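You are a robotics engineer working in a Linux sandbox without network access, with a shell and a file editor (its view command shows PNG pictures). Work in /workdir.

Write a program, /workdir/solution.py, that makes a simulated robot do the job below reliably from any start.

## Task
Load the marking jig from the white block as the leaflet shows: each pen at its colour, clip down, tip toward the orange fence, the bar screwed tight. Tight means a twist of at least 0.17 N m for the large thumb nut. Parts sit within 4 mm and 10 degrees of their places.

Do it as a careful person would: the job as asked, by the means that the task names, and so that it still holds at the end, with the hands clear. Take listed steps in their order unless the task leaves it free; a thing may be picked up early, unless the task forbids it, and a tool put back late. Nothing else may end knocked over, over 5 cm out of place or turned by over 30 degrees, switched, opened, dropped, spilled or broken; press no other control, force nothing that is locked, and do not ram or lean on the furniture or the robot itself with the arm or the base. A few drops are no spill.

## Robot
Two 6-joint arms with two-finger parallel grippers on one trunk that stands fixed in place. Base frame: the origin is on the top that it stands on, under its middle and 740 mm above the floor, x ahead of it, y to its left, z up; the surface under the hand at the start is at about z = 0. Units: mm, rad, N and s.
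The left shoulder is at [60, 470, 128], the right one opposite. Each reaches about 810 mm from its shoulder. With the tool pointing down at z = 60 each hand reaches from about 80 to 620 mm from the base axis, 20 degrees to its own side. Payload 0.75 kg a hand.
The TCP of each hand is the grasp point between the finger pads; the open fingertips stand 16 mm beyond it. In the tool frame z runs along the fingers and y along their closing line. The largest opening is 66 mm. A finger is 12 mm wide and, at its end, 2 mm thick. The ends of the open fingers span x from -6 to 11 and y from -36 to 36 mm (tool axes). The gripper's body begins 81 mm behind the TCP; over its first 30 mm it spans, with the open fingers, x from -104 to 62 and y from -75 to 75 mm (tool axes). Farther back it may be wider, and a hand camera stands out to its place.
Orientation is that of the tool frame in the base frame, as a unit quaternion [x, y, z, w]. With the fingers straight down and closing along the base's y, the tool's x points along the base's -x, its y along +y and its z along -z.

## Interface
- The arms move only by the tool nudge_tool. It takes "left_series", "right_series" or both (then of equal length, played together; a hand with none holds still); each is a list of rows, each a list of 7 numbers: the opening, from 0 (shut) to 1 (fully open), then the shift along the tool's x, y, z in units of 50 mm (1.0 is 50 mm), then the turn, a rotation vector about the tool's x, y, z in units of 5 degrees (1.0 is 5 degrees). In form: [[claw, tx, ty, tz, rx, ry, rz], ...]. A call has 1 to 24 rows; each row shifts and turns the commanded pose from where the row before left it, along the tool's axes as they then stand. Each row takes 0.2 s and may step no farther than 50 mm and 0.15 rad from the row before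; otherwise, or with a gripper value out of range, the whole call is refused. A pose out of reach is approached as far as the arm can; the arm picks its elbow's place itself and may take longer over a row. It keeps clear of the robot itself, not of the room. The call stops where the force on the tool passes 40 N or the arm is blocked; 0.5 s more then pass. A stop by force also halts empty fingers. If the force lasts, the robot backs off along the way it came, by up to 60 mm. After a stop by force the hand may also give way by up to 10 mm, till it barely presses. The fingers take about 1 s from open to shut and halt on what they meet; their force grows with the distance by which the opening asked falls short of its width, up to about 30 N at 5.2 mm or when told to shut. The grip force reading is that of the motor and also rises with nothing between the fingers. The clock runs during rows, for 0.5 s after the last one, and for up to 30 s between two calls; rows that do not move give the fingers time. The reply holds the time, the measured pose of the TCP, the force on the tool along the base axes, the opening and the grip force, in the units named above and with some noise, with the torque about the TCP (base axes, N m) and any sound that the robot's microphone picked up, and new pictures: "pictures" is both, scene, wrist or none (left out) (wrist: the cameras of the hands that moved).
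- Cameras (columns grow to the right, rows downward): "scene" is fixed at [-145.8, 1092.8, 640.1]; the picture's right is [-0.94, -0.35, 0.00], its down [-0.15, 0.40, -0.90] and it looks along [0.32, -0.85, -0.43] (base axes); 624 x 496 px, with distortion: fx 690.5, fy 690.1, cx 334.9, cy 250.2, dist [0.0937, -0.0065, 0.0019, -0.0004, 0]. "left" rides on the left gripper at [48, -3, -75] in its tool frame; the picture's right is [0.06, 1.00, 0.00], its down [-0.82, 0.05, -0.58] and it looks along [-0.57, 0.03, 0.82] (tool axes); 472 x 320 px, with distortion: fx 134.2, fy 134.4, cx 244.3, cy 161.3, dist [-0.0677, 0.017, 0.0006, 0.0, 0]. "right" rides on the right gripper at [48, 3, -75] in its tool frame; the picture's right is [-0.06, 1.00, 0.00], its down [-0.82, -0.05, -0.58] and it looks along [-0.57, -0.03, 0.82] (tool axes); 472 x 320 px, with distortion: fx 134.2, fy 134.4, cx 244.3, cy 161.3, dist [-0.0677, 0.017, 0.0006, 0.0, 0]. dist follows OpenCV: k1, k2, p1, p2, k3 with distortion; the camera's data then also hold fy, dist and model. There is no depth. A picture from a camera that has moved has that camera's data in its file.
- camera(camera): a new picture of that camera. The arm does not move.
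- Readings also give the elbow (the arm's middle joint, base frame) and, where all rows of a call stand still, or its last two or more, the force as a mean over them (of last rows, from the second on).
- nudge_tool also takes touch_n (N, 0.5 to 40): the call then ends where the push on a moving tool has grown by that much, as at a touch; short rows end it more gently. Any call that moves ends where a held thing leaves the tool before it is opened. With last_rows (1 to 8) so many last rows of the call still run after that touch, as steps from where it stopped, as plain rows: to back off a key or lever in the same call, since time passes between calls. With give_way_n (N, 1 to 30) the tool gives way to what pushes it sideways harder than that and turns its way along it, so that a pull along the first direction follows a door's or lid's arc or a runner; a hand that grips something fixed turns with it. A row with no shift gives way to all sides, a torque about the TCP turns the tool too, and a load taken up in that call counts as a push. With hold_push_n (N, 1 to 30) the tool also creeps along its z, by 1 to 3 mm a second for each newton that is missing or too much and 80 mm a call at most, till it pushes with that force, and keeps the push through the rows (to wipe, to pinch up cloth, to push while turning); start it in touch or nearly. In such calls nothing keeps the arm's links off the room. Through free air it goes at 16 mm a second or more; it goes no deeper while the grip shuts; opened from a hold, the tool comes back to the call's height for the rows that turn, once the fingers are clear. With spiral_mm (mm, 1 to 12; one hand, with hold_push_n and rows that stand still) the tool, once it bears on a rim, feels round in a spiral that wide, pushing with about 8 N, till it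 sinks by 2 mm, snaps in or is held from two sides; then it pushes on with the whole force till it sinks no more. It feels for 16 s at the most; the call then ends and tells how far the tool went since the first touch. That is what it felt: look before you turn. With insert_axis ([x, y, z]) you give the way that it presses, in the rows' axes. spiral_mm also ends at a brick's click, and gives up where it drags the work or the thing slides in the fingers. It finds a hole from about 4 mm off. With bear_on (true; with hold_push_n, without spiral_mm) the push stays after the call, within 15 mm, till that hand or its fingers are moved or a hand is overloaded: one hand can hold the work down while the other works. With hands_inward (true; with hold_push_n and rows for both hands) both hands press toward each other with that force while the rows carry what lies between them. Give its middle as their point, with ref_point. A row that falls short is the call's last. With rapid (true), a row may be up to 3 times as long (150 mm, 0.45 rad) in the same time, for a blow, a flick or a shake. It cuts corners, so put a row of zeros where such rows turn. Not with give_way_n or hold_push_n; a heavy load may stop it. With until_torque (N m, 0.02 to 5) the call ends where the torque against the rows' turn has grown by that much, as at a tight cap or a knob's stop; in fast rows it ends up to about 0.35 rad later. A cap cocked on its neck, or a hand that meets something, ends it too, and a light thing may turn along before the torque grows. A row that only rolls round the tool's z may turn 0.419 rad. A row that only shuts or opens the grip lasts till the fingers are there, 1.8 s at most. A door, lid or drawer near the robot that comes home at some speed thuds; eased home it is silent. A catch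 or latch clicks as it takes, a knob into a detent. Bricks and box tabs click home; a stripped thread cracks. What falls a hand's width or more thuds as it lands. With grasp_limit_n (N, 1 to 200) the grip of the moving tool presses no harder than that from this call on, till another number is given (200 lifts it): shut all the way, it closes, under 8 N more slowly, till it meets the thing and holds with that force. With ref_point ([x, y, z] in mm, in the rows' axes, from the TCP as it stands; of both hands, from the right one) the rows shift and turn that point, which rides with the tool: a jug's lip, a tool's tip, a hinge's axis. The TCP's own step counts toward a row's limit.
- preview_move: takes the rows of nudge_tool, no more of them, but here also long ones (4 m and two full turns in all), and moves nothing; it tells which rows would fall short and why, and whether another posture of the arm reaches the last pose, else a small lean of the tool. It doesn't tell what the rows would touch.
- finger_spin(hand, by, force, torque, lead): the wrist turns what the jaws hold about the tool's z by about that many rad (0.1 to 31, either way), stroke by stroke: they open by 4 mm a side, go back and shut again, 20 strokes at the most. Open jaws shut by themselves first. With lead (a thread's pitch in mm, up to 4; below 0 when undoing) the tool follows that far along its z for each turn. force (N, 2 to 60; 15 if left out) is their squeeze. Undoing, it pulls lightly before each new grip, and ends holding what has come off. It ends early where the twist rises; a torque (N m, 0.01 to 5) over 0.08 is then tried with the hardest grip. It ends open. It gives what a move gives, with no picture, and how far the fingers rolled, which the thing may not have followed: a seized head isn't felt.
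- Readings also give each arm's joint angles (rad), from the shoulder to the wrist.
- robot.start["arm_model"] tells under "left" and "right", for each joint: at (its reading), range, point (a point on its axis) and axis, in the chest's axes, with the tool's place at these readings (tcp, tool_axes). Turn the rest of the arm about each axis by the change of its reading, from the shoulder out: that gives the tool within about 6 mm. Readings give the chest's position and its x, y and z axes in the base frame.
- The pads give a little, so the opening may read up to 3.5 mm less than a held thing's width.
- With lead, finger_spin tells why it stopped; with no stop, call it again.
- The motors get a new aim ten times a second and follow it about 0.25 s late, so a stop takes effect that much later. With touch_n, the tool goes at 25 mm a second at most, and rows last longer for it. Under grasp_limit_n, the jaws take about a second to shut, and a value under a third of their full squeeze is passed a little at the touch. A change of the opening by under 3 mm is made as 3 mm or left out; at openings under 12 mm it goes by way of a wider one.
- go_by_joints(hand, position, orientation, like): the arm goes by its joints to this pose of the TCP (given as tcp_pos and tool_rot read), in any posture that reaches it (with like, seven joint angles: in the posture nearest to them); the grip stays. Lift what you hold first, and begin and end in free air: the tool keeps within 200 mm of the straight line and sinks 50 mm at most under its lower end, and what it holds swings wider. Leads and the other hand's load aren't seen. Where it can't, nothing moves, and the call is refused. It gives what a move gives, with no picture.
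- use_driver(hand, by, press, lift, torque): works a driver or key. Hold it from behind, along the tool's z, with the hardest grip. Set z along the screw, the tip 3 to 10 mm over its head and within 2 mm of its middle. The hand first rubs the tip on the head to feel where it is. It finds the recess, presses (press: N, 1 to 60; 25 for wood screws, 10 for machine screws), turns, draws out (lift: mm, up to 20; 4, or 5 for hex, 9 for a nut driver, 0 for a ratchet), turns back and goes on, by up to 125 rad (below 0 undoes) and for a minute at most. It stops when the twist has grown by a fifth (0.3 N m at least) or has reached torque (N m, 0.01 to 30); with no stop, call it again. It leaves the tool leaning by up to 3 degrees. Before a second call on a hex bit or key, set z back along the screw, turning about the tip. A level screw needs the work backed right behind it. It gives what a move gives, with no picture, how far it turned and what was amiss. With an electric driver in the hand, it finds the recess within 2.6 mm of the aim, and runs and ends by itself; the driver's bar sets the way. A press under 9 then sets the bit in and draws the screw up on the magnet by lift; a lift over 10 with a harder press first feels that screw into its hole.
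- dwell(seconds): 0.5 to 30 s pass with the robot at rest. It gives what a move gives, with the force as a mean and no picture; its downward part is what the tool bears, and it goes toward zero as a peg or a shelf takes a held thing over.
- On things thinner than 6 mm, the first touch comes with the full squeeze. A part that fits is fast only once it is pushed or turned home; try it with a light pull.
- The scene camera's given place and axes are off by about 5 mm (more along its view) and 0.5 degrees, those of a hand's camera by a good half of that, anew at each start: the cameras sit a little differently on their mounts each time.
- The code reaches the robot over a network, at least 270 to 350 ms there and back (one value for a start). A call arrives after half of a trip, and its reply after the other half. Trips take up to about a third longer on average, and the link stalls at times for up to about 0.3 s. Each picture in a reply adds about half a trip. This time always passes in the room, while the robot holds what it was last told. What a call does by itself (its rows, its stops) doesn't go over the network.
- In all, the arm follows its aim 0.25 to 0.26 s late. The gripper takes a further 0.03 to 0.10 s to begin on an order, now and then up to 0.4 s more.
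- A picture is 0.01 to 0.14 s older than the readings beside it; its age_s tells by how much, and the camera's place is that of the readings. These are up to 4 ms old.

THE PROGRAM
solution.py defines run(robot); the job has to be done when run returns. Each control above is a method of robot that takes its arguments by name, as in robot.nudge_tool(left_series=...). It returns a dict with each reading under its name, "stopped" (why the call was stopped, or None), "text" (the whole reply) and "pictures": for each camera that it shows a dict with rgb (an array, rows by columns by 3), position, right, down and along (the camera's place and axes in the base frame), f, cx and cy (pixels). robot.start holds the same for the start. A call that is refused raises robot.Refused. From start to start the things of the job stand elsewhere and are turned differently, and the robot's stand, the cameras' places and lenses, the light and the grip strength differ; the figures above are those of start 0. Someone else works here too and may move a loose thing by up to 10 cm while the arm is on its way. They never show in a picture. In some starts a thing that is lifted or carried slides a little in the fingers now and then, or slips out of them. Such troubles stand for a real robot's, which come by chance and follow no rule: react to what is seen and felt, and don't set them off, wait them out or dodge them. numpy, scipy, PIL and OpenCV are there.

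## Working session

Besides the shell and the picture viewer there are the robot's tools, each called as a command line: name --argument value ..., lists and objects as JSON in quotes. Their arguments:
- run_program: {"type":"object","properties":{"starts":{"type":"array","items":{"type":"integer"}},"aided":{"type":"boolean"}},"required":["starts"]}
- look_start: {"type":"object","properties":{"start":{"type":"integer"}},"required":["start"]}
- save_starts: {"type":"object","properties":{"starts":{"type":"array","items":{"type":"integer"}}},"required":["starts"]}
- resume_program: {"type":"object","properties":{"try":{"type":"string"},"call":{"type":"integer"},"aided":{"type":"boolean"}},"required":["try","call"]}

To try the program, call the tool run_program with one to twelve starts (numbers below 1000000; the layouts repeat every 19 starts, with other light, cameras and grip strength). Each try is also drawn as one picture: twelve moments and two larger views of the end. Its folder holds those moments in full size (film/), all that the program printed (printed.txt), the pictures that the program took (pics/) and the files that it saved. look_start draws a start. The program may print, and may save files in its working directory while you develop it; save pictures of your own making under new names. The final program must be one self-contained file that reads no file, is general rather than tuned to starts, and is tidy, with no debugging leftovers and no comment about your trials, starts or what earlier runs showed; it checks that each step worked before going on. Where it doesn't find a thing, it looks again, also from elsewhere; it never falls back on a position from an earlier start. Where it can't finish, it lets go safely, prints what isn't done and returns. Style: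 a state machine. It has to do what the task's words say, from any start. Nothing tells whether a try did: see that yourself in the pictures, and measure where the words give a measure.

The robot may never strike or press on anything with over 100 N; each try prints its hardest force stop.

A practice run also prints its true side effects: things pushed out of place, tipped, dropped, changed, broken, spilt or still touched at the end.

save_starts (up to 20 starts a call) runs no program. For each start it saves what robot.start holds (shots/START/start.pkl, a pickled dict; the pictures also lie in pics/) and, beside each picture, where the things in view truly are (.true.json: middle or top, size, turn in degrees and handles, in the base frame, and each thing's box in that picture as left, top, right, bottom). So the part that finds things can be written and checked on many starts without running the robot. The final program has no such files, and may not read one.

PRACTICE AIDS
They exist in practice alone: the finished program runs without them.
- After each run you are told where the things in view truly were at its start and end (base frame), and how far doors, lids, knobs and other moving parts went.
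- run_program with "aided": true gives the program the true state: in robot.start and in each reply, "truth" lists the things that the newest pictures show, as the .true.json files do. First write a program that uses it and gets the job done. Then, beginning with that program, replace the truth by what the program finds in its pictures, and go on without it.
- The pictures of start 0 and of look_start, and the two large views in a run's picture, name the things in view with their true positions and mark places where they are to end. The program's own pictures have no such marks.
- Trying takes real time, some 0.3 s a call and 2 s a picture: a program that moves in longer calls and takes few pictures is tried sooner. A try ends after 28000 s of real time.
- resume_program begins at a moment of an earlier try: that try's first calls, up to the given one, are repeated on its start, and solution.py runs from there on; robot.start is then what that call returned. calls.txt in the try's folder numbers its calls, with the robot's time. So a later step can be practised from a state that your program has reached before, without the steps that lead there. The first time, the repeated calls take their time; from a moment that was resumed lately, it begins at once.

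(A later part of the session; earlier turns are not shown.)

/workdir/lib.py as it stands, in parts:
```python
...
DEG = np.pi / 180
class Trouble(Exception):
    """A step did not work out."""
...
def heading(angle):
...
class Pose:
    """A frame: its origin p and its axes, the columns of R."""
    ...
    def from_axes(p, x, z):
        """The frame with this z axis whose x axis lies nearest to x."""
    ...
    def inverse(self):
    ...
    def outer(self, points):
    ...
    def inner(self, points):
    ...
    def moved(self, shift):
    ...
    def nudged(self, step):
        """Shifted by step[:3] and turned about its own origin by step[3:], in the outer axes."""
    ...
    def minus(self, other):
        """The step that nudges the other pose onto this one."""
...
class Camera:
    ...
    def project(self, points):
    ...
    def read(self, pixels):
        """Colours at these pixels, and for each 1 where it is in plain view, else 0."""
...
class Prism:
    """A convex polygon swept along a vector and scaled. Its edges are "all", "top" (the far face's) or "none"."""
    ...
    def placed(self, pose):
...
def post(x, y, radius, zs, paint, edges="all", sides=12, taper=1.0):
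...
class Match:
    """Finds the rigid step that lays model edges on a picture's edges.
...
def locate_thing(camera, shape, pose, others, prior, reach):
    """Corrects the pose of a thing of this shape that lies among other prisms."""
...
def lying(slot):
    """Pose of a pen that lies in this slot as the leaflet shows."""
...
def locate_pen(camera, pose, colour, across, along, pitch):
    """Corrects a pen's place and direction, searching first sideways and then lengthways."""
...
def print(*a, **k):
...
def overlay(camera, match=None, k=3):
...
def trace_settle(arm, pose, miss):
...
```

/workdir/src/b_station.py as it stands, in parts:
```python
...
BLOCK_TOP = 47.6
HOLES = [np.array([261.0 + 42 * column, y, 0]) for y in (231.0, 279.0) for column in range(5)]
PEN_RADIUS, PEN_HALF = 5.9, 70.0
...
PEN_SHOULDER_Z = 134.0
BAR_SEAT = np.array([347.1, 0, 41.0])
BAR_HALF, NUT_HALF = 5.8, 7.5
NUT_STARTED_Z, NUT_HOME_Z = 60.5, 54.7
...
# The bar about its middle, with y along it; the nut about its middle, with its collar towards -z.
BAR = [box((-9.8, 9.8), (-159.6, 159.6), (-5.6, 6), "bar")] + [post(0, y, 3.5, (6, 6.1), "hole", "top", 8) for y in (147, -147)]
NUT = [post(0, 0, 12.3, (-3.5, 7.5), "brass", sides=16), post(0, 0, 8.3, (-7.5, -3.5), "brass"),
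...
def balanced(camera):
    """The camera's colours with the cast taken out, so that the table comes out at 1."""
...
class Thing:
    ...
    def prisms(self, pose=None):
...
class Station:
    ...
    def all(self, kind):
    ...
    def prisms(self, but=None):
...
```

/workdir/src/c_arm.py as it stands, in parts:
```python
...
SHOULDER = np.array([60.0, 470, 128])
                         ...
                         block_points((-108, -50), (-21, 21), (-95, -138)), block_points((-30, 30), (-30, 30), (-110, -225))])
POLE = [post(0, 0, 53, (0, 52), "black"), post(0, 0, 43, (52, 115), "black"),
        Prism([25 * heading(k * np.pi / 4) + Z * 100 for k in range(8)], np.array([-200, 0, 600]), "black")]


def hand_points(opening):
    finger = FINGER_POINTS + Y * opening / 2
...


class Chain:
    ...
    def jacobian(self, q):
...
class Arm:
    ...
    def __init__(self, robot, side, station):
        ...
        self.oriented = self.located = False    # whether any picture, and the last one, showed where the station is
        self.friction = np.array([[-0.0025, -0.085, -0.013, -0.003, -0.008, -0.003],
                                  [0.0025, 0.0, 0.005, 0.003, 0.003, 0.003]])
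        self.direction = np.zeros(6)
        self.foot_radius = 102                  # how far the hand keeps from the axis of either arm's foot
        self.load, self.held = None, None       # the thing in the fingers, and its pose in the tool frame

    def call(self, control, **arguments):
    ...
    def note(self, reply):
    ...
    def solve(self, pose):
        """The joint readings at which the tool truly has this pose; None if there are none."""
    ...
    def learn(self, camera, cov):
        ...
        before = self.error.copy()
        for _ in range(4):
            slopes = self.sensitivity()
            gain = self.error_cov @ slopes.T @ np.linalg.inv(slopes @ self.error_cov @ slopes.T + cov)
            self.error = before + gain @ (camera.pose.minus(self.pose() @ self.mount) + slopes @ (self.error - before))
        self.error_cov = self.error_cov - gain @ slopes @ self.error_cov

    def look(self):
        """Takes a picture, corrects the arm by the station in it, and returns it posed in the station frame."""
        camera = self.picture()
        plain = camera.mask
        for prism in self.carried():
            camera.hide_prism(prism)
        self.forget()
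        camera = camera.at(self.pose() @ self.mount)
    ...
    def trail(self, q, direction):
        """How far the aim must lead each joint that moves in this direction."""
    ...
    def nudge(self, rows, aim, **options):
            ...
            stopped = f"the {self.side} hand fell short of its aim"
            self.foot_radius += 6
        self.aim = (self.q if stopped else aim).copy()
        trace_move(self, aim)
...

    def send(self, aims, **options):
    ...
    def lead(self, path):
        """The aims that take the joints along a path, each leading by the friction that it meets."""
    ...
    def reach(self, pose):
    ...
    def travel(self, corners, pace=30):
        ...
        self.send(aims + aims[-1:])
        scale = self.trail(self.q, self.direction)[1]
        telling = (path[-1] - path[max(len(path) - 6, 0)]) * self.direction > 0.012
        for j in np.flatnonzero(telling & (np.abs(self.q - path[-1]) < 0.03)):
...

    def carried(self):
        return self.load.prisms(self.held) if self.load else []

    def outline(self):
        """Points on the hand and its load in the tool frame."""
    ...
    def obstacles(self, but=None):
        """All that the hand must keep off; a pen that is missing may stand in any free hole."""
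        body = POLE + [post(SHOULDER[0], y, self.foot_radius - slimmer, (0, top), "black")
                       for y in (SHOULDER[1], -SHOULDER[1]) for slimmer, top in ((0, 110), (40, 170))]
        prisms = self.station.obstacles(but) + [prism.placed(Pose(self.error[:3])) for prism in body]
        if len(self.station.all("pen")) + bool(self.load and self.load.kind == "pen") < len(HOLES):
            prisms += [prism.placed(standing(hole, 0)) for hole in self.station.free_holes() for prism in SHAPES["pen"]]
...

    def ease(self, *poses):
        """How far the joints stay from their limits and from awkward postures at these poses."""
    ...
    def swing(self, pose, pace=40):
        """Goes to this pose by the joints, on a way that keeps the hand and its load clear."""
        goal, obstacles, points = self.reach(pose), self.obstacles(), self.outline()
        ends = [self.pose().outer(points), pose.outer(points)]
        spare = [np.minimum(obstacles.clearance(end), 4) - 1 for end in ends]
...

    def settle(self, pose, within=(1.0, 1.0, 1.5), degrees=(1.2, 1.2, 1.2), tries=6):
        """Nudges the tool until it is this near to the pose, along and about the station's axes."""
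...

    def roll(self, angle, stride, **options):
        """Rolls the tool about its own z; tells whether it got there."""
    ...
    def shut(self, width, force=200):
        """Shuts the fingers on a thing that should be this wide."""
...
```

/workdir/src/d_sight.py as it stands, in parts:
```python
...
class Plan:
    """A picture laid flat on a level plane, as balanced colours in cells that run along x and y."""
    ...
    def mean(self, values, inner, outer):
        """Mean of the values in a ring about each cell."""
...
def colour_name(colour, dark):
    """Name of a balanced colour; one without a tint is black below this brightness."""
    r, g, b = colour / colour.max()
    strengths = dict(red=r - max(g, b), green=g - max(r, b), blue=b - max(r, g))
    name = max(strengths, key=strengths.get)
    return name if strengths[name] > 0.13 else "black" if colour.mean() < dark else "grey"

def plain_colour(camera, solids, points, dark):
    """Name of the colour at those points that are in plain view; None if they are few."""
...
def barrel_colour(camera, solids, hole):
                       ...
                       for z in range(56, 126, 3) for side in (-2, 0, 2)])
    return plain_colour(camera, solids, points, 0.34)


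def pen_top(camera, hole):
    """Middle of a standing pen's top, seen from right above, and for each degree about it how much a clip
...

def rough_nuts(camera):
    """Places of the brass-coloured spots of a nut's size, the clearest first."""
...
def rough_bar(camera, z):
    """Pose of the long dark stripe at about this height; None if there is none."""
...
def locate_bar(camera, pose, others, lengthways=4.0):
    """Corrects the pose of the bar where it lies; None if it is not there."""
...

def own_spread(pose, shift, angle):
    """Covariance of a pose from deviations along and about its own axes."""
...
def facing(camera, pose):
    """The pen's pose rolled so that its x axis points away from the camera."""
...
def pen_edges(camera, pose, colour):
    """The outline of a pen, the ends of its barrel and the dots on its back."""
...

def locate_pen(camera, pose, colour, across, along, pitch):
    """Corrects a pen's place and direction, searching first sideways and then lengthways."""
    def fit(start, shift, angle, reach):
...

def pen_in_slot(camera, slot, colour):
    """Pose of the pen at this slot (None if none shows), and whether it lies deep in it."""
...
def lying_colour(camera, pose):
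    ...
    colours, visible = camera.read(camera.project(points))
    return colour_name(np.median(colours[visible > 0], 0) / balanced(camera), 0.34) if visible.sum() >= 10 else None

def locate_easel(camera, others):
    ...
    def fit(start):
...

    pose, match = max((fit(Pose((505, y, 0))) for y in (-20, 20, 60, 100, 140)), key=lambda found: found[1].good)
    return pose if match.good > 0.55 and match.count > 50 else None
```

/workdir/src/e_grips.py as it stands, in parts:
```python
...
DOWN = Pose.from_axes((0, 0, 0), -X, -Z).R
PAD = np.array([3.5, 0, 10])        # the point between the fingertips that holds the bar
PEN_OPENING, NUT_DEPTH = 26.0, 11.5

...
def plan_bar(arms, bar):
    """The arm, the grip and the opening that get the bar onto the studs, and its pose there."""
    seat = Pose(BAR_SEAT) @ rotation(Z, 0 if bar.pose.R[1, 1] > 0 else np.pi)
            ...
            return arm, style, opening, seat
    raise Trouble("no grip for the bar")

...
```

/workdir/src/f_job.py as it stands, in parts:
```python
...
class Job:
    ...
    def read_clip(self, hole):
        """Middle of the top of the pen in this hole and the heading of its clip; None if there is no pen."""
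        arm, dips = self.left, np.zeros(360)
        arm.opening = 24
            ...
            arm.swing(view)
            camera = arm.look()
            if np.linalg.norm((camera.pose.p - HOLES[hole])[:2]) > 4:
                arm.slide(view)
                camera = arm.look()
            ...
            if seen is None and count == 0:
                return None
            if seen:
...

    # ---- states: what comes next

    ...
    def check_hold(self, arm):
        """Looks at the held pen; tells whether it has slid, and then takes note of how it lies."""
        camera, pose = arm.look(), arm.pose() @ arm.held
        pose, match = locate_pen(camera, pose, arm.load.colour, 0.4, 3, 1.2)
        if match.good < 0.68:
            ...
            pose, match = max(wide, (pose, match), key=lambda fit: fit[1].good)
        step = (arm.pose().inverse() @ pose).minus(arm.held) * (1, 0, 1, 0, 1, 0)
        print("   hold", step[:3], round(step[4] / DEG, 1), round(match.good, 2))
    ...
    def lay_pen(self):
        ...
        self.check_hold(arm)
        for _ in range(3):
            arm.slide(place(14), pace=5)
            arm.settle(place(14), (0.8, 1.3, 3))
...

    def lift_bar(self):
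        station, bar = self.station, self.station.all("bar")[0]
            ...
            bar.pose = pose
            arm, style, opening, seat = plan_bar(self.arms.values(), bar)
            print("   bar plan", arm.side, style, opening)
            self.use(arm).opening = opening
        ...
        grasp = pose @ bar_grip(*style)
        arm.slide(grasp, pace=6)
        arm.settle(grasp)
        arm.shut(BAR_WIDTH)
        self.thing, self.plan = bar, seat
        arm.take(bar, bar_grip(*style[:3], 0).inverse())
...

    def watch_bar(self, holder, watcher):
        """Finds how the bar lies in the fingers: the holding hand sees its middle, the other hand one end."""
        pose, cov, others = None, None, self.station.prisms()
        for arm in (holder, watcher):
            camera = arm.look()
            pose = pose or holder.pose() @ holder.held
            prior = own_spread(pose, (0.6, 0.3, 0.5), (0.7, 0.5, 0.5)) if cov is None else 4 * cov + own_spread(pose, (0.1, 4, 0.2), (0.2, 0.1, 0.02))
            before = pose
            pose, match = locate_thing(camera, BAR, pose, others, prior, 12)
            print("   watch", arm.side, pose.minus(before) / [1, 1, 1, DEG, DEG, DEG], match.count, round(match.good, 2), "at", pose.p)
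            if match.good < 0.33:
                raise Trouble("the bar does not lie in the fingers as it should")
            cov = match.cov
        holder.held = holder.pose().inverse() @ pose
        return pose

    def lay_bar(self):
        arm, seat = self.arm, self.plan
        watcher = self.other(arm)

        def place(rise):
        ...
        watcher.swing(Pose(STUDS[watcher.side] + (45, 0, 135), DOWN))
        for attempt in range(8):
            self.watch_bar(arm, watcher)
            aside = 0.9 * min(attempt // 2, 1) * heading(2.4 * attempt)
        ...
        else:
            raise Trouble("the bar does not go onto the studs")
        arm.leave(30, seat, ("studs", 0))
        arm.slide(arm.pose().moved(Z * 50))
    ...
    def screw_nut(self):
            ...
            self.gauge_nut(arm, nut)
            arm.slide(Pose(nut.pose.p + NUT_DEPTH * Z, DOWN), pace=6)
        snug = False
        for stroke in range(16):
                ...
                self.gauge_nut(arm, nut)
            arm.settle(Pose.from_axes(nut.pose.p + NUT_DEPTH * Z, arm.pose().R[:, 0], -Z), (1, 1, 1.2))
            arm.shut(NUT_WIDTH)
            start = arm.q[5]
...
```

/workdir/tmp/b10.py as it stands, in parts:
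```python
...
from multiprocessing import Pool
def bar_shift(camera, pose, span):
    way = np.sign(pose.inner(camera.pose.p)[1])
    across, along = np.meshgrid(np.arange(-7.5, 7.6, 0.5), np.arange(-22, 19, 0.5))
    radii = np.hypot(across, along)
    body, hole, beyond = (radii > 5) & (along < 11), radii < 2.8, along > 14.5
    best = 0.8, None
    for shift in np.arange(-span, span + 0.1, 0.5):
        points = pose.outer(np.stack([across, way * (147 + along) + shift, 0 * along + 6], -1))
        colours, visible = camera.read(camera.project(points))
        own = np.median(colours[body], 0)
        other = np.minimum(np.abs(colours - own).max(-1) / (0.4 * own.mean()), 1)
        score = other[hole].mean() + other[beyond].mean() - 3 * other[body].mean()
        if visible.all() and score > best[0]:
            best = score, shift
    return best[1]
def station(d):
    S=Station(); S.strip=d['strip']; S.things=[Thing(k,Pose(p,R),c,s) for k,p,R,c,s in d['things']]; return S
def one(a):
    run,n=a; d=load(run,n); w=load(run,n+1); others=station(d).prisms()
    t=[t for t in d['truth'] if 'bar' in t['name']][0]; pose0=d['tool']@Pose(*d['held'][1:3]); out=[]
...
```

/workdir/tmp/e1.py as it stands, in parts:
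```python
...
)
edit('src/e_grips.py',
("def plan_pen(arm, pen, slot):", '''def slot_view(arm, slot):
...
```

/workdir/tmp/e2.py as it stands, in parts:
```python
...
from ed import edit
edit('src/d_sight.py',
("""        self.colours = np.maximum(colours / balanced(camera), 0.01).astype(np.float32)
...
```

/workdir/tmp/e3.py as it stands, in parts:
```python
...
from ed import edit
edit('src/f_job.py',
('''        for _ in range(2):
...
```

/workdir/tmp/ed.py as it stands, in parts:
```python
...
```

```bash
cd /workdir && for r in 020_start57 020_start58; do echo "#### $r"; grep -B26 -A32 "does not lie right" runs/$r/log.txt | sed -e 's/ n=[0-9]* good=[0-9.]*//; s/  */ /g; s/tool \[[^]]*\] \[[^]]*\]//' | awk '/settle/{last=$0; n++; next} {if(last){print n, last; last=""; n=0} print}' | cut -c1-130 | head -42; done
```

```text
#### 020_start57
look 68 left t=590  HELD pen [-0.79 -0.67 2.83] tilt 89 yaw -78.0
 hold [ 0.27 -0. -0.65] -0.5 0.79
look 69 left t=597  
 seat 9 [-0.58 -0.17 0.72 -0. -0.42 -0. ] 0.81 grey grey
== turn_pen t 596.8 calls 248 cpu 82 8
look 70 left t=606  
 top 7 171 0.47 0.07 [ 0. 0.25 134. ]
look 71 left t=626  
 top 7 271 0.42 0.07 [ 0. 0. 134.]
== lift_pen t 625.7 calls 259 cpu 83 8
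look 72 left t=632  
1  settle [ 0.2 -1.9 0.5] -> [ 0.3 -0.8 0.6] [-0.2 0.1 0. ]
look 73 left t=638  
== lay_pen t 642.2 calls 266 cpu 85 8
look 74 left t=649  HELD pen [-1.25 0.98 3.02] tilt 89 yaw 89.0
 hold [ 0.33 0. -0.15] 0.1 0.78
2  settle [0.4 3.6 0.7] -> [-0.1 0.3 -0.5] [ 0.2 0.1 -0.3]
look 75 left t=655  HELD pen [-1.08 0.76 1.68] tilt 90 yaw 90.0
 hold [ 0.38 0. -0.2 ] -0.0 0.71
look 76 left t=663  
 seat 8 [-1.72 1.81 -1.1 -0.01 -0.59 -2.08] 0.7 grey grey
look 77 left t=666  
 seat 8 [-0.82 1.94 -1.45 -0. -0.25 -2.38] 0.73 grey grey
look 78 left t=669  
 seat 8 [-3.29 1.8 1.13 0.01 -0.72 -2.14] 0.72 grey grey
lay_pen: the pen does not lie right in slot 9
== recover t 671.9 calls 282 cpu 89 8
== lift_stray t 684.2 calls 287 cpu 89 8
look 79 left t=692  
 pen grey [np.float64(0.76), np.float64(0.7)] [309.06 -89.19 27.22] [ 1. -0.04 0.06] grey
2  settle [ 1.9 -0.1 0.2] -> [ 0.7 0.2 -0.9] [ 0.3 -0.1 0.1]
== return_pen t 705.3 calls 296 cpu 91 8
look 80 left t=705  HELD pen [ 5.31 0.16 -3.74] tilt 89 yaw 88.0
 hold [ 6.89 -0. -5.67] -2.6 0.69
look 81 left t=713  HELD pen [-1.7 1.24 1.46] tilt 1 yaw 103.0
 hold [ 0.14 -0. -0.65] 0.4 0.72
== turn_pen t 722.3 calls 303 cpu 94 8
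look 82 left t=728  
 top 9 283 0.51 0.08 [ 0.5 -0.25 134. ]
look 83 left t=746  
 top 9 273 0.08 0.05 [ -2.25 -2.25 134. ]
look 84 left t=750  
#### 020_start58
3  settle [ 2. -1.4 4.3] -> [ 2. -0.6 -0.4] [ 0.3 -0.6 0.3]
look 70 left t=605  HELD pen [ 2.77 -0.03 4.08] tilt 81 yaw -21.0
 hold [-0.89 -0. 2.5 ] -0.7 0.66
6  settle [ 0.5 -2.1 -4.8] -> [-0.8 1.7 -5.4] [1.8 0.5 0.3]
look 71 left t=615  HELD pen [ 3.63 -1.67 4.39] tilt 95 yaw -160.0
 hold [ 1.49 -0. -8.14] 5.9 0.56
1  settle [-0.9 0.1 -0.1] -> [-0.8 0.3 0.2] [-0.2 -0.1 0.4]
look 72 left t=620  HELD pen [ 2.05 -1.15 11.23] tilt 94 yaw -134.0
 hold [ 3.11 -0. -0.82] -0.2 0.55
4  settle [-1.5 -0.5 -0.5] -> [-0.4 -0.7 -0.6] [-0.6 0. 0.3]
look 73 left t=632  
 seat 9 [-2.08 -2.3 1.47 -0. -0.62 -2.69] 0.59 grey grey
look 74 left t=634  
 seat 9 [ 5.26 -2.67 3.91 -0.01 -0.9 -3.18] 0.64 grey grey
look 75 left t=637  
 seat 9 [ 5.8 -2.64 4.21 0. -0.63 -3.65] 0.65 grey grey
lay_pen: the pen does not lie right in slot 10
== recover t 639.7 calls 280 cpu 84 9
== lift_stray t 651.7 calls 285 cpu 84 9
look 76 left t=659  
 pen grey [np.float64(0.7), np.float64(0.57)] [ 313.91 -119.08 32.74] [ 0.99 -0.04 0.11] grey
== return_pen t 668.8 calls 292 cpu 85 9
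look 77 left t=669  HELD pen [ 0.89 -0.87 0.82] tilt 93 yaw -155.0
 hold [ 2.07 -0. -1.25] -2.7 0.52
look 78 left t=675  HELD pen [-0.55 -1.16 1.75] tilt 0 yaw 73.0
 hold [-0.84 0. -0.22] 1.0 0.64
== turn_pen t 685.0 calls 299 cpu 87 9
look 79 left t=690  
 top 9 260 0.26 0.07 [ -0.25 -0.25 134. ]
== lift_pen t 690.5 calls 301 cpu 87 9
look 80 left t=696  
look 81 left t=702  
== lay_pen t 705.1 calls 307 cpu 88 9
look 82 left t=711  HELD pen [-1.13 -0.69 1.54] tilt 89 yaw 17.0
 hold [ 1.13 -0. -2.01] 2.1 0.59
4  settle [-1.1 -1. 2.4] -> [-0.5 -0.4 2.4] [ 0.2 -0.1 0.2]
look 83 left t=719  HELD pen [-2.24 -0.34 3.27] tilt 88 yaw 25.0
 hold [-1.25 -0. 0.75] -0.3 0.69
look 84 left t=726  
 seat 9 [-0.13 -0.16 1.42 -0. -0.07 -0.11] 0.85 grey grey
== turn_pen t 726.5 calls 319 cpu 91 8
look 85 left t=735  
```

```bash
cd /workdir/tmp && python3 - <<'E'
from lk import *
ims=[]
for run,n,slot in (('020_start57',76,8),('020_start57',79,8),('020_start58',70,9),('020_start58',73,9)):
    d=load('/workdir/runs/'+run,n); c=d['camera']
    print(run,n,[(t['name'][-8:],t['centre'],t['yaw'],t['tilt']) for t in d['truth'] if 'grey' in t['name']])
    pose=lying(slot) if not d['held'] else d['tool']@Pose(*d['held'][1:3])
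    p,m=locate_pen(c,pose,'grey',1.5,3,1)
    im=overlay(c,m,5); ims.append(im[0:1300,800:1650])
sheet([cv2.resize(i,None,fx=.58,fy=.58,interpolation=cv2.INTER_AREA) for i in ims],4)
E
```

```text
020_start57 76 []
020_start57 79 []
020_start58 70 []
020_start58 73 []
```

View /workdir/tmp/a.png

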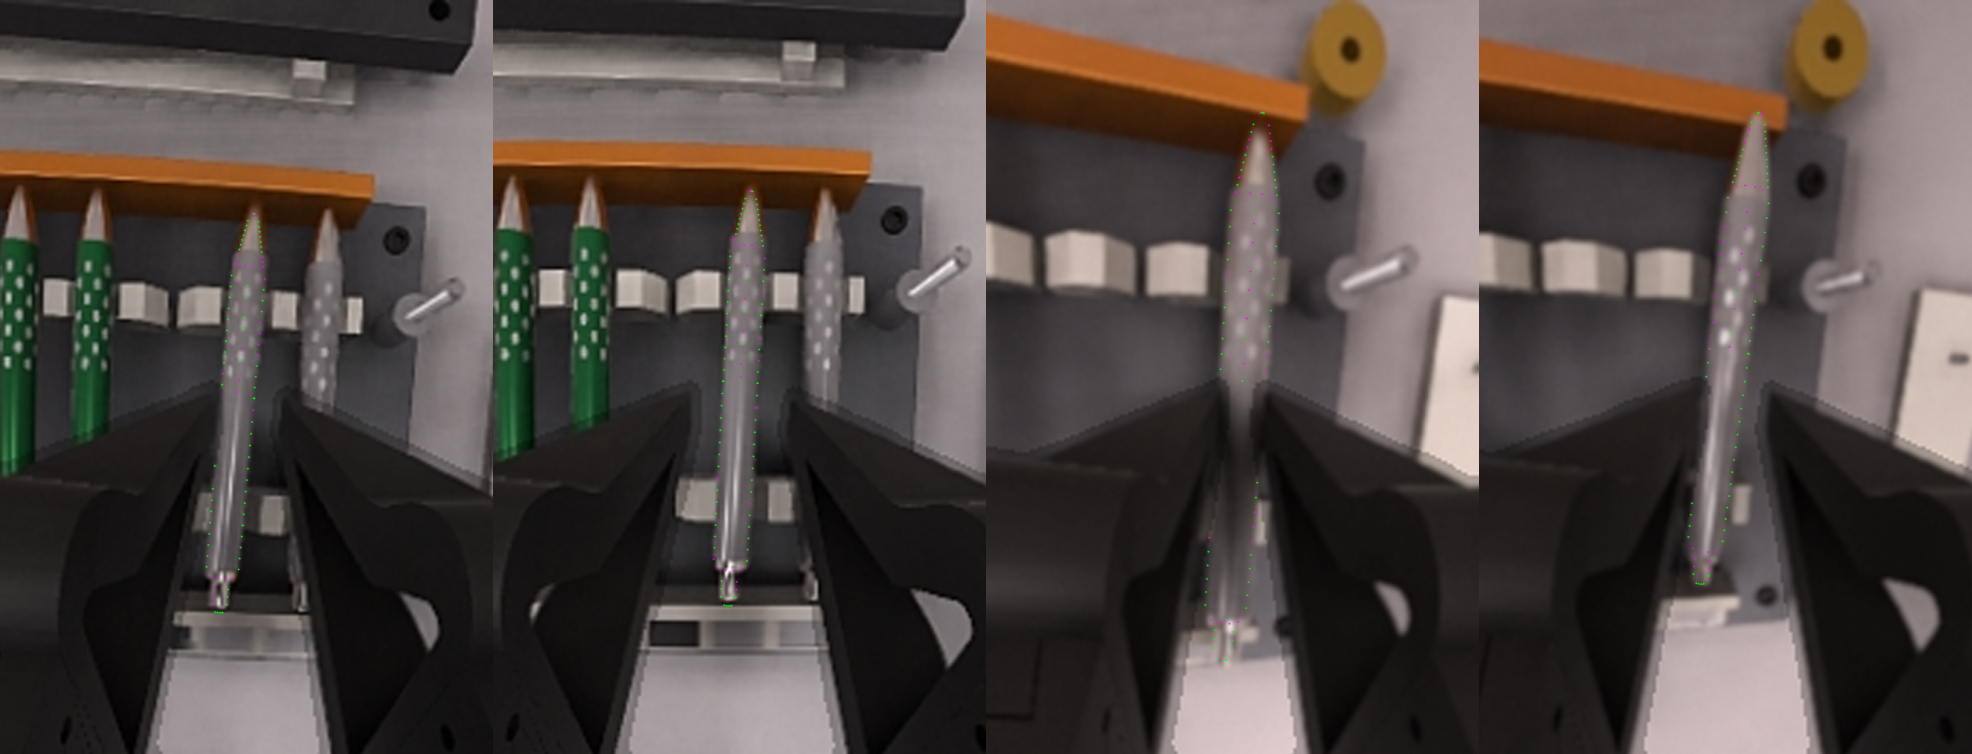

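```bash
cd /workdir && cp -r src old/src_020 && python3 - <<'E'
import sys; sys.path.insert(0,'tmp')
from ed import edit
edit('src/c_arm.py',
("""POLE = [post(0, 0, 53, (0, 52), "black"), post(0, 0, 43, (52, 115), "black"),
        Prism([25 * heading(k * np.pi / 4) + Z * 100 for k in range(8)], np.array([-200, 0, 600]), "black")]
""", """# How far the aim must lead each joint as it falls or rises (the shoulder's per metre of reach), and the doubt in that.
FRICTION = np.array([[-0.0025, -0.095, -0.013, -0.003, -0.005, -0.003], [0.0025, -0.006, 0.003, 0.003, 0.004, 0.003]])
FRICTION_DOUBT = np.array([0.003, 0.04, 0.012, 0.004, 0.008, 0.004])
"""),
("""def hand_points(opening):""", """def robot_body(berth):
    \"\"\"The camera pole and the arms' feet in the base frame, as wide as the arms shun them, and this much wider.\"\"\"
    mast = [(33 + berth) * heading(k * np.pi / 4) + Z * 100 for k in range(8)]
    body = [post(0, 0, 62 + berth, (0, 60), "black"), post(0, 0, 53 + berth, (60, 125), "black"),
            Prism(mast, np.array([-200, 0, 600]), "black")]
    return body + [post(SHOULDER[0], side * SHOULDER[1], radius + berth, (0, top), "black")
                   for side in (1, -1) for radius, top in ((102, 110), (62, 170))]


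def hand_points(opening):"""),
("""        self.friction = np.array([[-0.0025, -0.085, -0.013, -0.003, -0.008, -0.003],
                                  [0.0025, 0.0, 0.005, 0.003, 0.003, 0.003]])
""", """        self.friction = FRICTION.copy()
"""),
("""        self.foot_radius = 102                  # how far the hand keeps from the axis of either arm's foot
""", """        self.berth = 0                          # grows whenever the arm has shied from the robot's own body
"""),
("""            self.foot_radius += 6
""", """            self.berth += 6 * ("body" in self.reply["text"])
"""),
(("""        scale = self.trail(self.q, self.direction)[1]
        telling""", "    def carried"), """        steady = (path[-1] - path[max(len(path) - 6, 0)]) * self.direction > 0.012
        self.learn_friction(steady & (np.abs(self.q - path[-1]) < 0.03), 0.15)

    def learn_friction(self, joints, rate):
        \"\"\"Takes note of how far these joints, which have just come to rest, trail their aim.\"\"\"
        trailing = (self.aim - self.q) / self.trail(self.q, self.direction)[1]
        telling = joints & (self.direction == [[-1], [1]])
        self.friction = np.clip(self.friction + rate * telling * (trailing - self.friction),
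                                FRICTION - FRICTION_DOUBT, FRICTION + FRICTION_DOUBT)

"""),
(("""        body = POLE +""", """        if len(self.station.all("pen"))"""), """        prisms = self.station.obstacles(but) + [prism.placed(Pose(self.error[:3])) for prism in robot_body(self.berth)]
"""),
("""        goal, obstacles, points = self.reach(pose), self.obstacles(), self.outline()
""", """        if not self.load:
            with contextlib.suppress(Trouble):
                self.anchor()
        goal, obstacles, points = self.reach(pose), self.obstacles(), self.outline()
"""),
(("""    def settle(self""", """    def roll(self"""), """    def wriggle(self, pose):
        \"\"\"Creeps to this pose while the shoulder and the wrist sway, so that holes find their pins.\"\"\"
        rows = np.arange(1, 37)
        path = np.linspace(self.q, self.reach(pose), len(rows) + 1)[1:]
        for joint, sway, period in ((0, 0.003, 6), (4, 0.006, 9)):
            path[:, joint] += sway * np.minimum(rows / 15, 1) * np.sin(2 * np.pi * rows / period)
        self.send(self.lead(path))

    def settle(self, pose, within=(1.0, 1.0, 1.5), degrees=(1.2, 1.2, 1.2), tries=6):
        \"\"\"Nudges the tool until it is this near to the pose, along and about the station's axes.\"\"\"
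        goal, weights = self.reach(pose), 1 / np.r_[within, np.multiply(degrees, DEG)]
        for _ in range(tries):
            miss, start = pose.minus(self.pose()), self.q
            if (np.abs(miss * weights) < 1).all():
                break
            slopes = self.chain.jacobian(start) * weights[:, None]
            step = np.linalg.solve(slopes.T @ slopes + np.eye(6) / 0.03 ** 2, slopes.T @ (miss * weights))
            needed = np.linalg.norm(slopes * step, axis=0) > 0.35
            self.direction = np.where(needed, np.sign(step), self.direction)
            fresh, harder = start + step + self.trail(goal, self.direction)[0], self.aim + 0.5 * step
            pushed = np.where(step > 0, np.maximum(fresh, harder), np.minimum(fresh, harder))
            aim = np.where(needed, np.clip(pushed, fresh - FRICTION_DOUBT, fresh + FRICTION_DOUBT), self.aim)
            self.send([aim, aim])
            self.learn_friction(needed & ((self.q - start) * self.direction > 0.002), 0.4)
            trace_settle(self, pose, miss)

    def steady(self):
        \"\"\"Puts the aim midway in the joints' friction, so that the tool stays put as its load changes.\"\"\"
        self.send([self.q + self.friction.mean(0) * self.trail(self.q, self.direction)[1]])

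    def anchor(self):
        \"\"\"Gives the aim anew as a whole, since rows are steps whose small errors add up.\"\"\"
        tool = self.chain.tool(self.aim)
        self.note(self.call("go_by_joints", hand=self.side, position=tool.p.tolist(), like=np.insert(self.aim, 2, 0).tolist(),
                            orientation=Rotation.from_matrix(tool.R).as_quat().tolist()))

    def wake(self):
        \"\"\"Takes up a known aim a little above where the tool is.\"\"\"
        self.aim = self.q - (0, 0.04, 0, 0, 0, 0)
        self.anchor()

"""))
edit('src/d_sight.py',
("""    r, g, b = colour / colour.max()
""","""    r, g, b = colour / (colour.max() + 0.15)
"""),
("strengths[name] > 0.13","strengths[name] > 0.15"),
("return plain_colour(camera, solids, points, 0.34)","return plain_colour(camera, solids, points, 0.42)"),
("/ balanced(camera), 0.34) if","/ balanced(camera), 0.42) if"),
(("def pen_top(","def rough_nuts"), '''def hole_is_empty(camera, hole):
    """Whether a view from right above shows the dark inside of this hole."""
    points = np.array([HOLES[hole] + Z * BLOCK_TOP + radius * heading(angle) for radius in (1, 2.5, 4) for angle in range(12)])
    return np.percentile((camera.read(camera.project(points))[0] / balanced(camera)).mean(-1), 80) < 0.35


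def pen_top(camera, hole):
    """How round a standing pen's top shows from right above, its middle, and for each degree about it
    how much a clip darkens the block there."""
    x, y, _ = HOLES[hole]
    plan = Plan(camera, PEN_SHOULDER_Z, (x - 18, x + 18), (y - 18, y + 18), 0.25)
    score = plan.roundness(plan.colours.mean(-1), PEN_RADIUS) * (np.linalg.norm(plan.points[..., :2] - (x, y), axis=-1) < 9)
    middle = plan.points[np.unravel_index(score.argmax(), score.shape)]
    ring = np.array([[middle + radius * heading(angle * DEG) for angle in range(360)] for radius in np.arange(7.2, 9.1, 0.3)])
    profile = gaussian_filter1d(camera.read(camera.project(ring))[0].mean((0, 2)), 4, mode="wrap")
    return score.max(), middle, np.minimum(np.roll(profile, 22), np.roll(profile, -22)) / profile - 1


'''),
("def own_spread(", '''def bar_shift(camera, pose, span):
    """How far along itself the bar lies from this pose, by the hole and end next to the camera; None if they do not show."""
    way = np.sign(pose.inner(camera.pose.p)[1])
    across, along = np.meshgrid(np.arange(-7.5, 7.6, 0.5), np.arange(-22, 19, 0.5))
    radii = np.hypot(across, along)
    body, hole, beyond = (radii > 5) & (along < 11), radii < 2.8, along > 14.5
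    best = 0.8, None
    for shift in np.arange(-span, span + 0.1, 0.5):
        points = np.stack([across, way * (BAR_HOLE + along) + shift, np.full_like(along, BAR_HALF)], -1)
        colours, visible = camera.read(camera.project(pose.outer(points)))
        own = np.median(colours[body], 0)
        unlike = np.minimum(np.abs(colours - own).max(-1) / (0.4 * own.mean() + 1), 1)
        score = unlike[hole].mean() + unlike[beyond].mean() - 3 * unlike[body].mean()
        if visible.all() and score > best[0]:
            best = score, shift
    return best[1]


def own_spread('''),
(("def locate_pen(","def pen_in_slot"), '''def fit_pen(camera, start, colour, shift, angle, reach):
    """Corrects a pen's pose within these deviations: away from the camera, sideways and lengthways."""
    def view(step, _):
        return pen_edges(camera, start.nudged(step), colour), start.nudged(step).p

    match = Match(view, own_spread(facing(camera, start), shift, (*angle, 0.01)), reach)
    return start.nudged(match.step), match


def locate_pen(camera, pose, colour, across, along, pitch):
    """Corrects a pen's place and direction, searching first sideways and then lengthways."""
    depth, fits = 0.3 * along, []
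    for side in (pose, fit_pen(camera, pose, colour, (0.1, across, 0.1), (across, 0.1), 12)[0]):
        for start in (side, fit_pen(camera, side, colour, (depth, 0.2, along), (0.2, pitch), 24)[0]):
            fits.append(fit_pen(camera, start, colour, (depth, across, along), (across, pitch), 0))
    return max(fits, key=lambda fit: fit[1].good - 0.02 * np.linalg.norm(fit[0].p - pose.p) / along)


def locate_held_pen(camera, pose, colour, outward):
    """Corrects the pose of a pen that may have slid in the fingers, most likely outward."""
    fits = [fit_pen(camera, pose.moved(outward * slide), colour, (2, 0.4, 2), (0.4, 1), reach)
            for slide in (0, 3.5) for reach in (0, 12)]
    return max(fits, key=lambda fit: fit[1].good - 0.008 * np.linalg.norm(fit[0].p - pose.p))


'''),
("""    pose, match = max((fit(Pose((505, y, 0))) for y in (-20, 20, 60, 100, 140)), key=lambda found: found[1].good)
    return pose if match.good > 0.55 and match.count > 50 else None""",
"""    fits = [fit(Pose((505, y, 0))) for y in (-20, 20, 60, 100, 140)]
    pose, match = max(fits, key=lambda found: (found[1].good - 0.5) * found[1].count)
    return pose if match.good > 0.6 and match.count > 25 else None"""))
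edit('src/b_station.py',
("BAR_HALF, NUT_HALF = 5.8, 7.5","BAR_HALF, BAR_HOLE, NUT_HALF = 5.8, 147.0, 7.5"),
("""[post(0, y, 3.5, (6, 6.1), "hole", "top", 8) for y in (147, -147)]""","""[post(0, y, 3.5, (6, 6.1), "hole", "top", 8) for y in (BAR_HOLE, -BAR_HOLE)]"""))
edit('src/f_job.py',
(("        arm, dips = self.left, np.zeros(360)","    # ---- states: what comes next"), """        arm, dips, tops = self.left, np.zeros(360), []
        arm.opening = 24
        views = [over(HOLES[hole], 171, front * DEG, arm.mount.p) for front in (180, 135, 225, 95)]
        for view in (view for view in views if arm.ease(view) > 0.02):
            arm.swing(view)
            camera = arm.look()
            if np.linalg.norm((camera.pose.p - HOLES[hole])[:2]) > 4:
                arm.slide(view)
                camera = arm.look()
            roundness, middle, dip = pen_top(camera, hole)
            if roundness < 0.5 and hole_is_empty(camera, hole):
                return None
            tops.append((roundness, middle))
            dips += dip * np.interp(roundness, (0.4, 0.75), (0.1, 1))
            rival = np.roll(dips, 180 - dips.argmax())[np.abs(np.arange(360) - 180) > 35].max()
            print("   top", hole, dips.argmax(), dips.max().round(2), rival.round(2), middle - HOLES[hole], round(roundness, 2))
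            if dips.max() > max(0.12, 2 * rival):
                break
        return max(tops, key=lambda top: top[0])[1] * (1, 1, 0), dips.argmax() * DEG

"""),
(("        camera, pose = arm.look(), arm.pose() @ arm.held\n","        step = (arm.pose().inverse()"), """        camera = arm.look()
        pose, match = locate_held_pen(camera, arm.pose() @ arm.held, arm.load.colour, arm.pose().R[:, 2])
"""),
(("    def lift_bar(self)","        for _ in range(3):\n            if pose is None"), """    def find_bar(self, bar):
        \"\"\"Pose of the bar by close looks at its middle and at one end; None if it is not there.\"\"\"
        others, camera = self.station.prisms(but=bar), self.close_look(bar.pose.p, 240)
        pose = locate_bar(camera, rough_bar(camera, bar.pose.p[2]) or bar.pose, others)
        ends = [pose.outer(way * 130 * Y) for way in (1, -1)] if pose else []
        for end in sorted(ends, key=lambda end: -end[1] * np.sign(self.arm.pose().p[1] - pose.p[1])):
            with contextlib.suppress(Trouble):
                camera = self.close_look(end, 170)
                pose = locate_bar(camera, pose, others, 0.5) or pose
                if (shift := bar_shift(camera, pose, 50)) is not None:
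                    print("   bar shift", shift)
                    return locate_bar(camera, pose @ Pose(shift * Y), others, 0.5)
        return None

    def lift_bar(self):
        station, bar = self.station, self.station.all("bar")[0]
        pose = self.find_bar(bar)
"""),
("""            arm, style, opening, seat = plan_bar(self.arms.values(), bar)
""","""            plan = plan_bar(self.arms.values(), bar)
            if plan is None:
                self.lose(bar, "no grip for the bar")
            arm, style, opening, seat = plan
"""),
(("    def watch_bar(self","    def lay_bar"), """    def watch_bar(self, holder, watcher):
        \"\"\"Finds how the bar lies in the fingers: the holding hand sees its middle, the other hand one end.\"\"\"
        camera, others, fits = holder.look(), self.station.prisms(), []
        for pitch in (0, -3, 3, -6, 6, -9, 9):
            start = holder.pose() @ holder.held @ rotation(X, pitch * DEG)
            pose, match = locate_thing(camera, BAR, start, others, own_spread(start, (0.6, 0.3, 0.8), (0.9, 0.5, 0.6)), 12)
            fits.append((match.good - 0.05 * (pitch != 0) - 0.005 * abs(pitch), pose, match))
        good, pose, match = max(fits, key=lambda fit: fit[0])
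        print("   watch", pose.minus(holder.pose() @ holder.held) / [1, 1, 1, DEG, DEG, DEG], round(good, 2), "at", pose.p)
        camera = watcher.look()
        shift = bar_shift(camera, pose, 30)
        if good < 0.33 or shift is None:
            raise Trouble("the bar does not lie in the fingers as it should")
        prior = 4 * match.cov + own_spread(pose, (0.1, 1.2, 0.2), (0.2, 0.1, 0.02))
        before = pose
        pose, match = locate_thing(camera, BAR, pose @ Pose(shift * Y), others, prior, 8)
        print("   watch", shift, pose.minus(before) / [1, 1, 1, DEG, DEG, DEG], round(match.good, 2), "at", pose.p)
        holder.held = holder.pose().inverse() @ pose

"""),
(("        for attempt in range(8):\n            self.watch_bar","        else:\n            raise Trouble(\"the bar does not go"), """        for _ in range(4):
            self.watch_bar(arm, watcher)
            arm.slide(place(29), pace=3)
            arm.settle(place(29), (0.6, 0.6, 1.5), (0.6, 1.2, 0.2))
            arm.slide(place(24), pace=2)
            arm.wriggle(place(12))
            arm.slide(place(1), pace=3)
            height = arm.pose().outer(arm.held.p)[2] - seat.p[2]
            print("   bar height", height.round(1), arm.reply[arm.side + "_ft_force"])
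            if height < 5:
                break
            arm.slide(arm.pose().moved(Z * 42), pace=5)
"""),
("""        arm.slide(grasp, pace=6)
        arm.settle(grasp)
        arm.shut(NUT_WIDTH)
""","""        arm.slide(grasp.moved(Z * 7), pace=6)
        arm.settle(grasp.moved(Z * 7), (1, 1, 3))
        arm.slide(grasp, pace=3)
        arm.settle(grasp, (1.5, 1.5, 2), tries=3)
        arm.shut(NUT_WIDTH)
"""),
("""            arm.slide(Pose(nut.pose.p + NUT_DEPTH * Z, DOWN), pace=6)
""","""            arm.slide(Pose(nut.pose.p + SCREW_DEPTH * Z, DOWN), pace=6)
"""),
("""            arm.settle(Pose.from_axes(nut.pose.p + NUT_DEPTH * Z, arm.pose().R[:, 0], -Z), (1, 1, 1.2))
""","""            arm.settle(Pose.from_axes(nut.pose.p + SCREW_DEPTH * Z, arm.pose().R[:, 0], -Z))
            arm.steady()
"""))
edit('src/e_grips.py',
("PEN_OPENING, NUT_DEPTH = 26.0, 11.5","PEN_OPENING = 26.0\nNUT_DEPTH, SCREW_DEPTH = 11.5, 13.0     # how far the TCP stays above a nut's middle, to lift it and to turn it"),
('''    """The arm, the grip and the opening that get the bar onto the studs, and its pose there."""''','''    """The arm, the grip and the opening that get the bar onto the studs, and its pose there; None if there are none."""'''),
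('''    raise Trouble("no grip for the bar")''','''    return None'''))
E
./build.sh && cat tmp/ds.py | head -30
```

```text
import sys; sys.path.insert(0,'/workdir/tmp')
from rect import *
RUNS={int(d.split('start')[1])%19:d for d in sorted(glob.glob('/workdir/runs/01[34]_start*'))}
def seen(L):
    n,off,ts=pickle.load(open(RUNS[L]+'/seen.pkl','rb'))
    return [(t['name'],np.array(t['centre'])-off,t) for t in ts]
```

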